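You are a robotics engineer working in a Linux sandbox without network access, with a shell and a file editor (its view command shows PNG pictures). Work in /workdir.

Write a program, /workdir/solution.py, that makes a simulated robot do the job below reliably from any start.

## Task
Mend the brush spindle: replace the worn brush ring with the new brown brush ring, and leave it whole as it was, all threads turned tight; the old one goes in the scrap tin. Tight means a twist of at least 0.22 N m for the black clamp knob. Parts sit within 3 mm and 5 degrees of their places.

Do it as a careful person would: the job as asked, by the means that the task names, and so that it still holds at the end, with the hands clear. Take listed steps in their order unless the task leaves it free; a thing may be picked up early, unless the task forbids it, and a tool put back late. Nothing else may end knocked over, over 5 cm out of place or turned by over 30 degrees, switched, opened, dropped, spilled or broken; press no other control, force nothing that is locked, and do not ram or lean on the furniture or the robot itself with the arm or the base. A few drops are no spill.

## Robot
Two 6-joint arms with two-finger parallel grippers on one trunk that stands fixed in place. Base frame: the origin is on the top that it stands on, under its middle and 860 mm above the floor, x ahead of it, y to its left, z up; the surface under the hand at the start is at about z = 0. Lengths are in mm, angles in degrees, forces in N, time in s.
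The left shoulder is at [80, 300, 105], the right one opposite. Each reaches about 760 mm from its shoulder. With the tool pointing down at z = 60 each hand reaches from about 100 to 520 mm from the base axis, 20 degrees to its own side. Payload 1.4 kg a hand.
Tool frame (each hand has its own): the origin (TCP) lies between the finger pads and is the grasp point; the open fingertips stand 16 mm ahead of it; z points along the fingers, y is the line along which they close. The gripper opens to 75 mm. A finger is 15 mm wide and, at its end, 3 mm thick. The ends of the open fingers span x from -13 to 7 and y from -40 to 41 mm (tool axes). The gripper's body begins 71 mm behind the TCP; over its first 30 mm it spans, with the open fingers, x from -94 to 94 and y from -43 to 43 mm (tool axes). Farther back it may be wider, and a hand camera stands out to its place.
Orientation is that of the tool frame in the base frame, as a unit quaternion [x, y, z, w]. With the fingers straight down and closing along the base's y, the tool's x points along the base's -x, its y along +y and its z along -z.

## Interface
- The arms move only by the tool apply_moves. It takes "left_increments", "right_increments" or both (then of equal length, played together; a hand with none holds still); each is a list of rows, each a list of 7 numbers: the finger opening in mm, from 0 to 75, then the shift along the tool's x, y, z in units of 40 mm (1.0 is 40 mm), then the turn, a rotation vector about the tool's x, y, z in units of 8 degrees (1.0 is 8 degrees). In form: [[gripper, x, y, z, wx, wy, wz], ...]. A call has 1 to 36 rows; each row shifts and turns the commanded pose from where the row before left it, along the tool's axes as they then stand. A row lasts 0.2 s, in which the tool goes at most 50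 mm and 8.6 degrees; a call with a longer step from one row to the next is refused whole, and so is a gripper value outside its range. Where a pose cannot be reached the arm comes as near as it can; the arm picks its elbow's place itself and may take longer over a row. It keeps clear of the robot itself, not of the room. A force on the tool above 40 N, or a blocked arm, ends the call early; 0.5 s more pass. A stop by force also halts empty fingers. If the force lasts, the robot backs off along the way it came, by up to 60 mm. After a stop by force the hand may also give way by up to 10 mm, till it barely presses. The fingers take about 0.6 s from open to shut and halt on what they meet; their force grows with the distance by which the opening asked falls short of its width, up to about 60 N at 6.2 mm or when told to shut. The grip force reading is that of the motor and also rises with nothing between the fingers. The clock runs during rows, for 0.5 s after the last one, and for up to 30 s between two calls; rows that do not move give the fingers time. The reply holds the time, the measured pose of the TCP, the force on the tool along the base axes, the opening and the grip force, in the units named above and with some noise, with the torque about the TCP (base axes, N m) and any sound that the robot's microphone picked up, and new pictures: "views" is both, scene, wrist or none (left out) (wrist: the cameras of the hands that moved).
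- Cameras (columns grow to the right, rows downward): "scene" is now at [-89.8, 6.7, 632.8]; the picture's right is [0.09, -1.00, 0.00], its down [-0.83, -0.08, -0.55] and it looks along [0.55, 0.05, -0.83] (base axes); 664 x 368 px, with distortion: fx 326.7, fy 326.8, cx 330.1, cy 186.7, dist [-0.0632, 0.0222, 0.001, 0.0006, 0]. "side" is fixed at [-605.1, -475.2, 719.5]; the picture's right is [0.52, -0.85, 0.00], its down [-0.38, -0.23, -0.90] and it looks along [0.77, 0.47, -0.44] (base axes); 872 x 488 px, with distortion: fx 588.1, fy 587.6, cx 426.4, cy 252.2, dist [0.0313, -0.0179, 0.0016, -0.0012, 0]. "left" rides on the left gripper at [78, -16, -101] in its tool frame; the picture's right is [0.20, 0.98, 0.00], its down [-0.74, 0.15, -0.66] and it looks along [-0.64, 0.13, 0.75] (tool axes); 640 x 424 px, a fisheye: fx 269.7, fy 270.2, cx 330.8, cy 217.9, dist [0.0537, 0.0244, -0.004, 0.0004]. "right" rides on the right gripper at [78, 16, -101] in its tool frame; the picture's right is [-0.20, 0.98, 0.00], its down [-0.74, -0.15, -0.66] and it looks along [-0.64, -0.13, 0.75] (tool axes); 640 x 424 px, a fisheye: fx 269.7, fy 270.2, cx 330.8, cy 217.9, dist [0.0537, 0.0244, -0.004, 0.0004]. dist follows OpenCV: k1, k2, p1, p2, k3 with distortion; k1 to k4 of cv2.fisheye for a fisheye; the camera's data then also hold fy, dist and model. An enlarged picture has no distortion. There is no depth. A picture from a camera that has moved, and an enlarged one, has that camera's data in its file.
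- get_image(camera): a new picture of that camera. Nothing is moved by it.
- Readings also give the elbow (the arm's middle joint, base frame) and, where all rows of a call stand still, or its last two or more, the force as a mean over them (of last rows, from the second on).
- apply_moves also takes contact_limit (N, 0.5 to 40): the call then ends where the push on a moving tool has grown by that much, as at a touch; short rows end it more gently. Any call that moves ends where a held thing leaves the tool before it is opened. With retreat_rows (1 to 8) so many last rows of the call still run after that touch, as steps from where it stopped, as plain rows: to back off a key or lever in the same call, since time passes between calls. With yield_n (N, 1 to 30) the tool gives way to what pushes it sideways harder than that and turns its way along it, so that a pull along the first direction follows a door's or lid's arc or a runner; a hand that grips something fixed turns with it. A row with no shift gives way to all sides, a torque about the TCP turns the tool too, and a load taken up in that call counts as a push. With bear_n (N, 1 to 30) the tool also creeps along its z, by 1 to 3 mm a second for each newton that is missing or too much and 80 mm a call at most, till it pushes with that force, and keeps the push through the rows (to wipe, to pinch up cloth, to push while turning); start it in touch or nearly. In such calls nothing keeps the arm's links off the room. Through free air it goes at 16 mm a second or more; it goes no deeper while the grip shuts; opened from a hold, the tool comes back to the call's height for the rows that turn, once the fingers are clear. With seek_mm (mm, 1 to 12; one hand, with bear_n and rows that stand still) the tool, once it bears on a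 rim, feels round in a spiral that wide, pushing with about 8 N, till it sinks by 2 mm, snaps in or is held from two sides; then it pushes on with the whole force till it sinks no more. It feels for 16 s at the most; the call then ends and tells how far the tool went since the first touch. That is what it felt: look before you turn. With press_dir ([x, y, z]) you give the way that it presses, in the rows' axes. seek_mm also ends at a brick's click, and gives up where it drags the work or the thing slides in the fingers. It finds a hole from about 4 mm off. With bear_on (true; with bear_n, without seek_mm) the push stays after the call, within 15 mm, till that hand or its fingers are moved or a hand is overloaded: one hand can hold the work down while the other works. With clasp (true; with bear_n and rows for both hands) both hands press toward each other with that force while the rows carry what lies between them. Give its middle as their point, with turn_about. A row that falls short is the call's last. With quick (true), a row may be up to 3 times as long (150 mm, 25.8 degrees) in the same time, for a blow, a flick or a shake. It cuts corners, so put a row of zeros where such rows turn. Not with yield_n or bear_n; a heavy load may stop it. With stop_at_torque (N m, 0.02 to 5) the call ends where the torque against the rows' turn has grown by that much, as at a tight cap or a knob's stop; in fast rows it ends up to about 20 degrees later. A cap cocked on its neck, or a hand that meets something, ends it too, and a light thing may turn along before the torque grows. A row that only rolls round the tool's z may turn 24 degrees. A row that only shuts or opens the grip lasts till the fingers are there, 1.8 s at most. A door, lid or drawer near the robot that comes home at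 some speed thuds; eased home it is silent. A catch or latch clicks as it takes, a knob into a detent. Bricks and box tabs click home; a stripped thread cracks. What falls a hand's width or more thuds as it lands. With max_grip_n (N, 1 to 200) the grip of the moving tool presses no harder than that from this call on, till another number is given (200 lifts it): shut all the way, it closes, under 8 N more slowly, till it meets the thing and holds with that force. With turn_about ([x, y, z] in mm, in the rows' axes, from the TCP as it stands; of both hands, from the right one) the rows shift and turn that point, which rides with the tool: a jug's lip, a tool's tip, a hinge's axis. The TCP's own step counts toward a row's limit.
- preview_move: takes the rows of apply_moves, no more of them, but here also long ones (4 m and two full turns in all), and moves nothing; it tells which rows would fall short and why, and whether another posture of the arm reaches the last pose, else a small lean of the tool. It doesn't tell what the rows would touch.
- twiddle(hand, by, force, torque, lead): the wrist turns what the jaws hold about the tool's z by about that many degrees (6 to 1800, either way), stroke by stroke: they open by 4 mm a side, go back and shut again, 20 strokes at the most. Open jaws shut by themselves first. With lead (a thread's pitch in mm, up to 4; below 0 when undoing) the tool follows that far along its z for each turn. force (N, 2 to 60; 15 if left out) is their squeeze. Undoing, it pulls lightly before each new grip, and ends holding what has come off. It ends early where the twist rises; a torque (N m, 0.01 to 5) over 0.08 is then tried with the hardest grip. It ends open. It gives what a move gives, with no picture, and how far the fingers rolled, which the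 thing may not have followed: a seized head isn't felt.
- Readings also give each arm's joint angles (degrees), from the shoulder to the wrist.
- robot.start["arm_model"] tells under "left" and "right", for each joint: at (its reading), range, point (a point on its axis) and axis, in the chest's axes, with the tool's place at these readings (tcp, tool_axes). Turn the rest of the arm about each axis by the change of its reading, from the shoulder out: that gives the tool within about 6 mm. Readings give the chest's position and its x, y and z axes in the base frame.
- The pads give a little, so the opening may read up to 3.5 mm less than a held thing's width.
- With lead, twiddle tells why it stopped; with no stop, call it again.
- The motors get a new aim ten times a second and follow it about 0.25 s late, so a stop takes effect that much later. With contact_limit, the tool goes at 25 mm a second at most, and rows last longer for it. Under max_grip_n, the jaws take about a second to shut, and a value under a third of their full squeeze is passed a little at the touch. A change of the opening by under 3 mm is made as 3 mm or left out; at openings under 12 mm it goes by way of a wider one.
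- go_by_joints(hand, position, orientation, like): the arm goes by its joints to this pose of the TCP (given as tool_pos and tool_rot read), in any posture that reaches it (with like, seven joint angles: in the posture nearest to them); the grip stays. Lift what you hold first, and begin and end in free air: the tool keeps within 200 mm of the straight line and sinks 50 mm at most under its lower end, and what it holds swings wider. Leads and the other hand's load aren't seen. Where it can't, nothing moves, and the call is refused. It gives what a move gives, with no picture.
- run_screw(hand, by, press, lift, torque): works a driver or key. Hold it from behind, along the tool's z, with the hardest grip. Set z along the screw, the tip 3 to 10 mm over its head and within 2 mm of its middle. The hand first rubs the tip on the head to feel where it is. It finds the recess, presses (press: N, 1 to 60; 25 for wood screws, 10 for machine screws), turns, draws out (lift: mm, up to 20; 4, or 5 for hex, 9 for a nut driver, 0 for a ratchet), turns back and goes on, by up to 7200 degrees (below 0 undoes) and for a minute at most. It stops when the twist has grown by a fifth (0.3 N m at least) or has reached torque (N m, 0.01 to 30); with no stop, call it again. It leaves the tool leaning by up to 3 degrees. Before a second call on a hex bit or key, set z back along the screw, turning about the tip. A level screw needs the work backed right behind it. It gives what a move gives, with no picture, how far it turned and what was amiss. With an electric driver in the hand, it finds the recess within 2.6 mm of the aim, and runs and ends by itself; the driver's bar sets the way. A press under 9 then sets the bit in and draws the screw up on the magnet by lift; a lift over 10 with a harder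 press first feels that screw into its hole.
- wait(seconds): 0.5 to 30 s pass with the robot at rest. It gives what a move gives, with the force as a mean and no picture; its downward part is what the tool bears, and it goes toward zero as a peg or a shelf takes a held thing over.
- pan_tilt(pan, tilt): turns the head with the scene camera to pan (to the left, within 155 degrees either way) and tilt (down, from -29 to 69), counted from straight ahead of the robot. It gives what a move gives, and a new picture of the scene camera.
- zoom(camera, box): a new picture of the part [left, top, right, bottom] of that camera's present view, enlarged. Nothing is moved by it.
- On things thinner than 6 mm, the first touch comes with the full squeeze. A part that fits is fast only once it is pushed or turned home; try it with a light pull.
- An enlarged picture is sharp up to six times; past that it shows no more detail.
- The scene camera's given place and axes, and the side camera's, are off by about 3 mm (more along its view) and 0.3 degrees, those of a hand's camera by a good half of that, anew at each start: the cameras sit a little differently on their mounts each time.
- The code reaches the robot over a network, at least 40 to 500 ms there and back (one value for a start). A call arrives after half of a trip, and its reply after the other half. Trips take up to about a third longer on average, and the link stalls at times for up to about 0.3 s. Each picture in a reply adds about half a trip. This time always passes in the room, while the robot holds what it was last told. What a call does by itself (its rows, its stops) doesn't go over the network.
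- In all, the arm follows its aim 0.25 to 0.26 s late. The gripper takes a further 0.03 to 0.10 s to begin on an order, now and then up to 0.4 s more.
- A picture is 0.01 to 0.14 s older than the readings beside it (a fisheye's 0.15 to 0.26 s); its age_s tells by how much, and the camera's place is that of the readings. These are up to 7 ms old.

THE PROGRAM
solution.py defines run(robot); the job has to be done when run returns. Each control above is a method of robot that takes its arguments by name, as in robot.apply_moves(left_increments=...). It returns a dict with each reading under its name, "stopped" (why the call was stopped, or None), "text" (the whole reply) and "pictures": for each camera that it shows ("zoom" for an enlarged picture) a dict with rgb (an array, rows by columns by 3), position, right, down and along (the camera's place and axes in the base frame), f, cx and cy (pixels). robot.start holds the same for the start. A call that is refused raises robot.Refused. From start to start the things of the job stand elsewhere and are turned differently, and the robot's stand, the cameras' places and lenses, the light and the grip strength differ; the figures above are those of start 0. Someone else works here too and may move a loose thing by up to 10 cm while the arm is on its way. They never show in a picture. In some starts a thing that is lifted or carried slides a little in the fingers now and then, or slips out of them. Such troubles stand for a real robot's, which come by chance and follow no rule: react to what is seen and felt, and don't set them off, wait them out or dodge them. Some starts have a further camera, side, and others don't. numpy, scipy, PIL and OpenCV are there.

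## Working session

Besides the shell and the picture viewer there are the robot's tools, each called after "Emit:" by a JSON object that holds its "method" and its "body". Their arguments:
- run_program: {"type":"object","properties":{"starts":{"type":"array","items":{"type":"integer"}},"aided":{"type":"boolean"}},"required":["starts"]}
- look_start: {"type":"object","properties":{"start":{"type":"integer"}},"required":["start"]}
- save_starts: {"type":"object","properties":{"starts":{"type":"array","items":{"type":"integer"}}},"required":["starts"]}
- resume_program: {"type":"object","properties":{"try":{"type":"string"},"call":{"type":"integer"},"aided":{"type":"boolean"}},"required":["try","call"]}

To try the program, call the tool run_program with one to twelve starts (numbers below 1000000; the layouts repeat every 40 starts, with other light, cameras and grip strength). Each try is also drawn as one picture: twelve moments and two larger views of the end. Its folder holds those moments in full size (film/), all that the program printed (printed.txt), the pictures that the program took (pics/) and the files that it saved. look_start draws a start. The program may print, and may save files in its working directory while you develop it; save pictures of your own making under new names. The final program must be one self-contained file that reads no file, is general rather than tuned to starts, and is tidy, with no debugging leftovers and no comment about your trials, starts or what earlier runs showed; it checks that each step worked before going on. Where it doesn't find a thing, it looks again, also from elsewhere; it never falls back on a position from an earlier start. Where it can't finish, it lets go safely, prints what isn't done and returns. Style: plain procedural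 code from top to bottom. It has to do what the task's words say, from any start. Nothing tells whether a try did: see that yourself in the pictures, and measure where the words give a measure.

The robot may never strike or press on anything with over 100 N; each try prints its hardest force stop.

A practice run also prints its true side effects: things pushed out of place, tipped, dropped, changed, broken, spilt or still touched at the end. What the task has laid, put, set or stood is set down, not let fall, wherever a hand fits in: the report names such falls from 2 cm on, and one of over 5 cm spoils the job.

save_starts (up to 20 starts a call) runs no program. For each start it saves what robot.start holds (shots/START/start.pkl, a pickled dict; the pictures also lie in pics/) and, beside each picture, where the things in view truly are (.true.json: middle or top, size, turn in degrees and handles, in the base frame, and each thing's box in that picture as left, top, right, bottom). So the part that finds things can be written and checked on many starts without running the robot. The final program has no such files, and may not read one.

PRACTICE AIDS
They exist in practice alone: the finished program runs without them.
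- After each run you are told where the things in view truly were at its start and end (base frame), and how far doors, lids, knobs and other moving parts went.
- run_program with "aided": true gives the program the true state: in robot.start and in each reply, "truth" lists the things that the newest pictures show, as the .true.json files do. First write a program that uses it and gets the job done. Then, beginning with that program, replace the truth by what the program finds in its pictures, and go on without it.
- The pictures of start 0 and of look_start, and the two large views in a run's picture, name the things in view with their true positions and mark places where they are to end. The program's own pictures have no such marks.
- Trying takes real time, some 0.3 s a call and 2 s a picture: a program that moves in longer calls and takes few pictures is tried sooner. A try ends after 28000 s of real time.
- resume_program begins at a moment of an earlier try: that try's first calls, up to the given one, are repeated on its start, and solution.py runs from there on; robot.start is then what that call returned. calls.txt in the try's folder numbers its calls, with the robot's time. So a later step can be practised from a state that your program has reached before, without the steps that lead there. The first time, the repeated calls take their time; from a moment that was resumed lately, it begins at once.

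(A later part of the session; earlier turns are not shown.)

```bash
cd /workdir; cp dev/final_020.py solution.py; d=$(ls -d runs/022_*); grep -v "likely\|inspect\|steer" $d/log.txt | cut -c1-260
```

```text
[34 1299s] survey left [297.84  73.24   0.79] [ 0.21  0.38 57.3 ] 0.41 offs [-0.    0.17 -0.27  0.25  1.92 -4.43] [ 0.    0.01  0.   -0.02  0.21  0.02] [ 0.27  0.96 -2.8   0.03  0.19  0.2 ] 3685
[34 1299s] knob tilt 12
[37 1307s]   grasp clamp knob [297.95  73.23 150.  ] 0
[47 1318s] M start swing 0.0 Mz -0.05 knob -82.0 stand -91.0 None
[47 1318s] [{'name': 'black clamp knob', 'centre': [294.0, 76.0, 160.0], 'size': [36.0, 34.0, 20.0], 'yaw': -82.0, 'tilt': 0, 'foot_top_z': [150.0, 170.0]}]
[49 1318s] M to -1.5 swing 0.0 Mz 0.05 knob -82.0 stand -91.0 None
[51 1319s] M to -3.0 swing -0.2 Mz 0.27 knob -82.0 stand -91.0 None
[53 1320s] M to -4.5 swing -1.6 Mz 0.37 knob -83.0 stand -91.0 None
[55 1321s] M to -6.0 swing -2.8 Mz 0.41 knob -84.0 stand -91.0 None
[57 1322s] M to -7.5 swing -3.9 Mz 0.46 knob -85.0 stand -91.0 None
[59 1323s] M to -9.0 swing -5.0 Mz 0.57 knob -87.0 stand -91.0 None
[61 1325s] free swing, for the friction in the reading
[62 1326s] M free -3 0.0
[63 1327s] M free -6 0.07
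[64 1328s] M free -9 0.02
[65 1328s] M free -12 0.04
[66 1329s] M free -15 0.03
[67 1330s] M free -18 -0.03
[67 1330s] wall {'apply_moves': 90, 'get_image': 20, 'zoom': 7} cpu 31.83 rss 289
```

```bash
cd /workdir; cmp solution.py runs/021_start38/solution.py && echo "solution.py = tested final"; python3 - <<'EOF'
import cv2, glob, numpy as np
def sheet(name, rows):
    out=[]
    for d,lo,hi in rows:
        fs=sorted([f for f in glob.glob(f'runs/{d}/pics/*.png') if lo<=int(f.split('/')[-1].split('_')[0])<=hi], key=lambda f:int(f.split('/')[-1].split('_')[0]))
        tiles=[]
        for f in fs[:24]:
            im=cv2.rotate(cv2.imread(f),cv2.ROTATE_180); k=min(200/im.shape[1],150/im.shape[0]); im=cv2.resize(im,None,fx=k,fy=k,interpolation=cv2.INTER_AREA)
            t=np.zeros((150,200,3),np.uint8); t[:im.shape[0],:im.shape[1]]=im
            cv2.putText(t,d[9:]+':'+f.split('/')[-1][:-4],(3,14),0,0.45,(0,255,255),1); tiles.append(t)
        tiles+=[np.zeros((150,200,3),np.uint8)]*(-len(tiles)%8)
        out+=[np.hstack(tiles[i:i+8]) for i in range(0,len(tiles),8)]
    cv2.imwrite(name,np.vstack(out))
sheet('view/x1.png',[('021_start5004',328,385),('021_start5004',652,680),('021_start38',638,668),('020_start30',548,575)])
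sheet('view/x2.png',[('021_start400',758,835),('020_start32',768,845)])
sheet('view/x3.png',[('020_start34',755,875),('021_start39',775,825)])
EOF
```

```text
solution.py = tested final
```

View /workdir/view/x1.png

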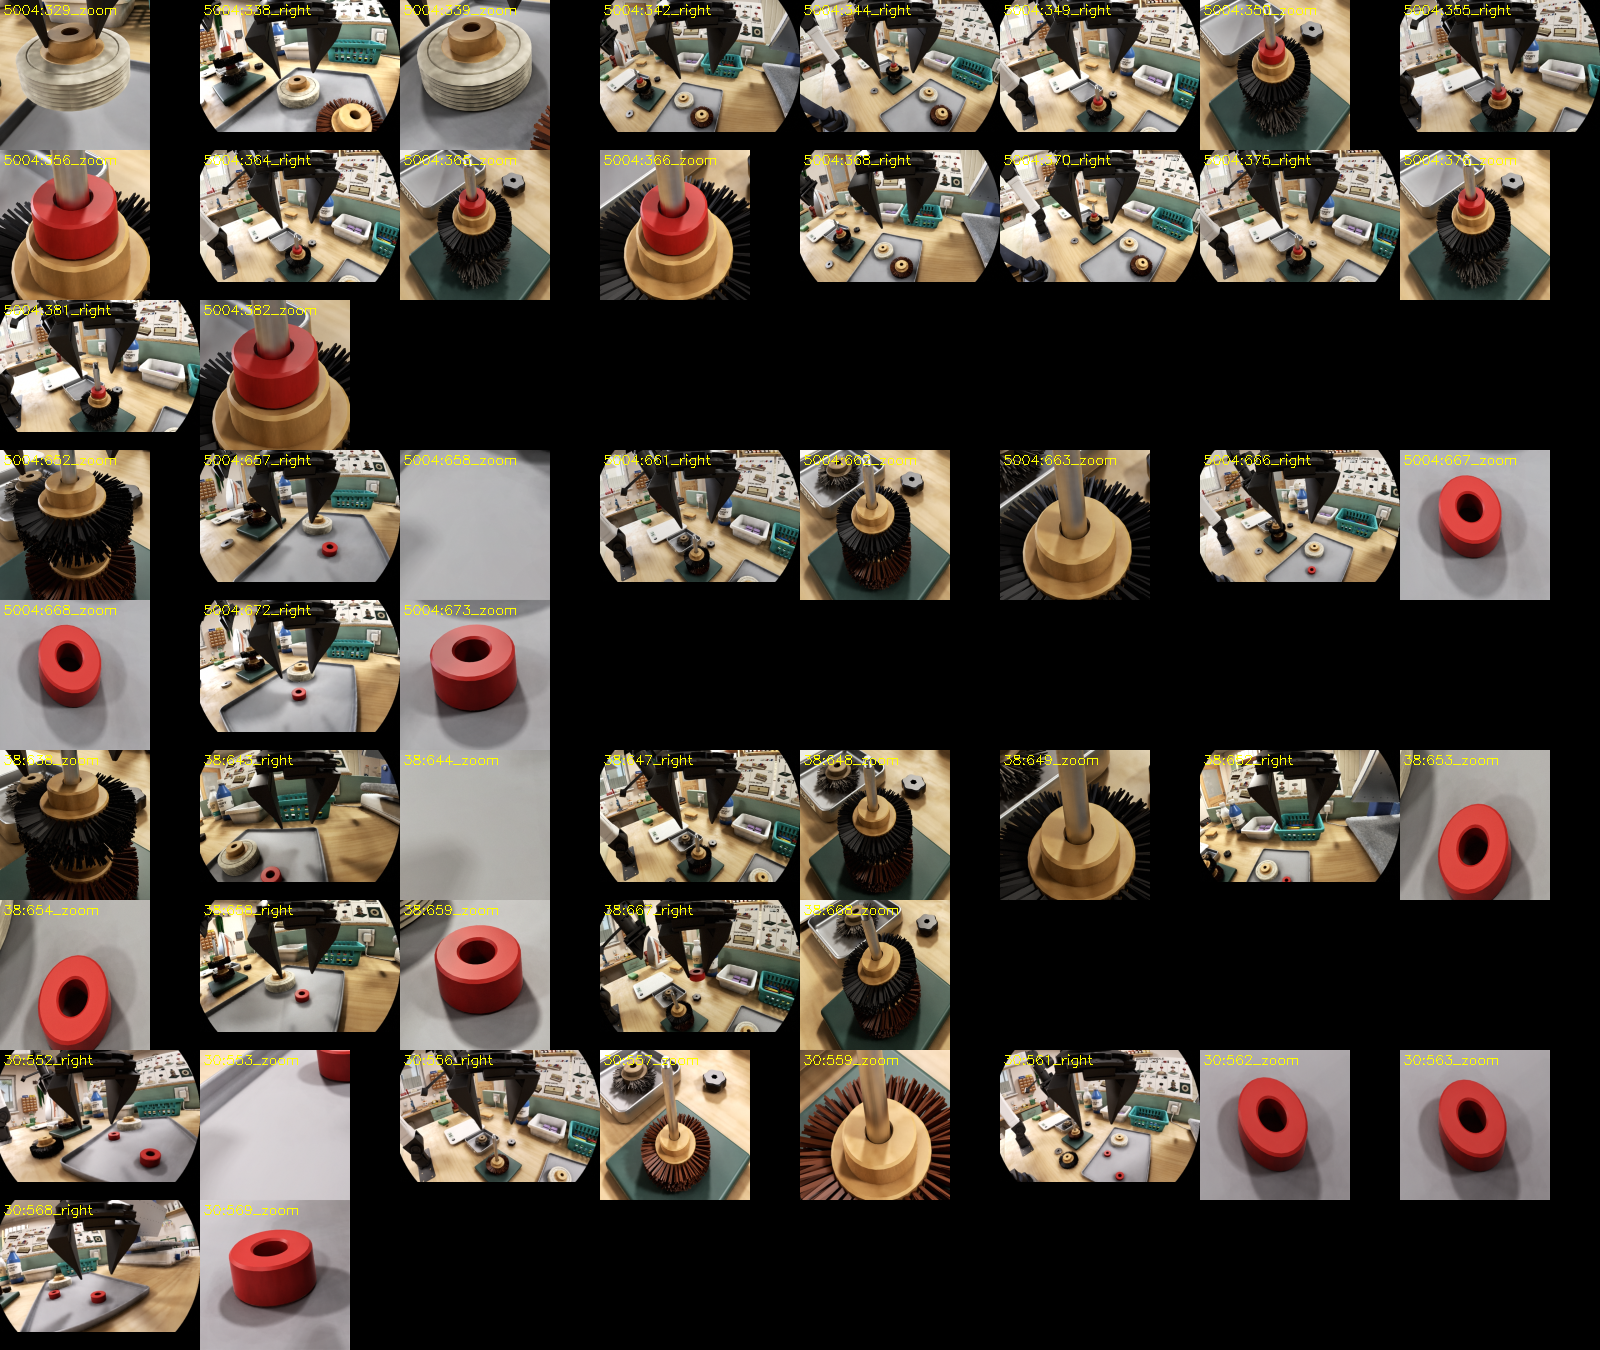

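View /workdir/view/x2.png

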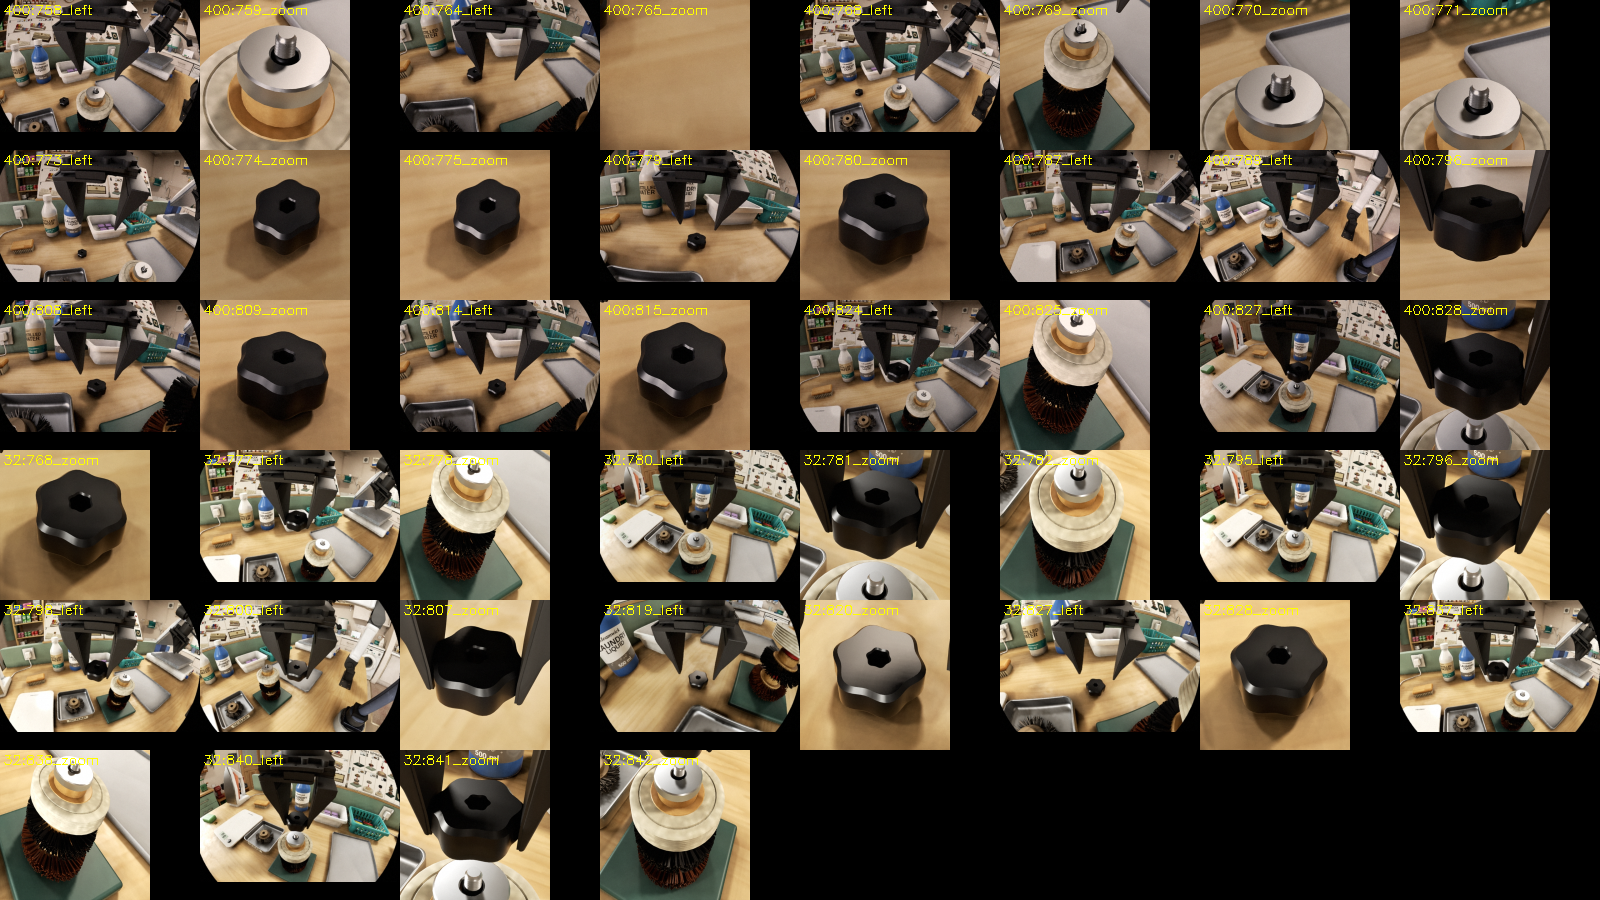

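View /workdir/view/x3.png

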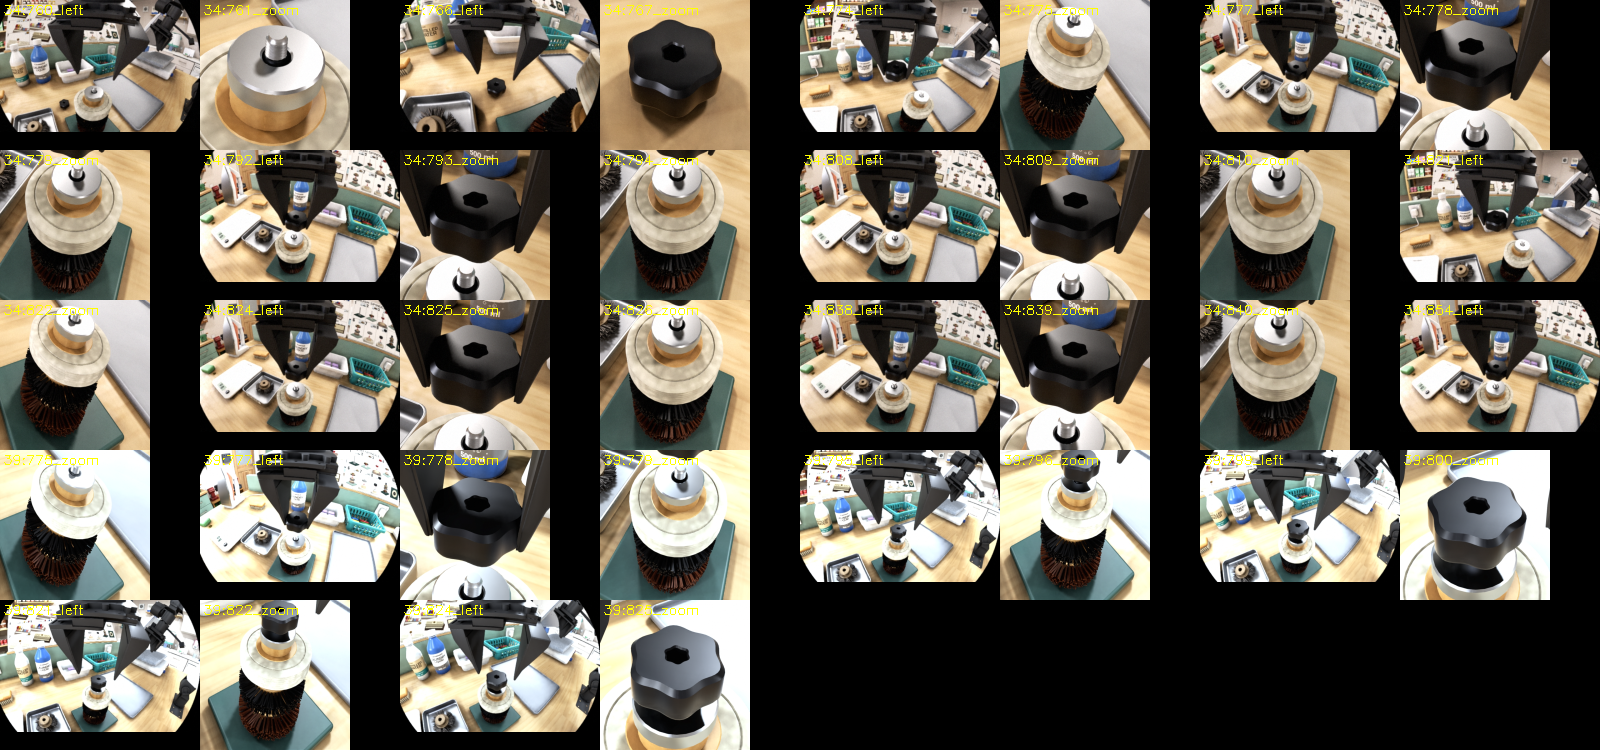

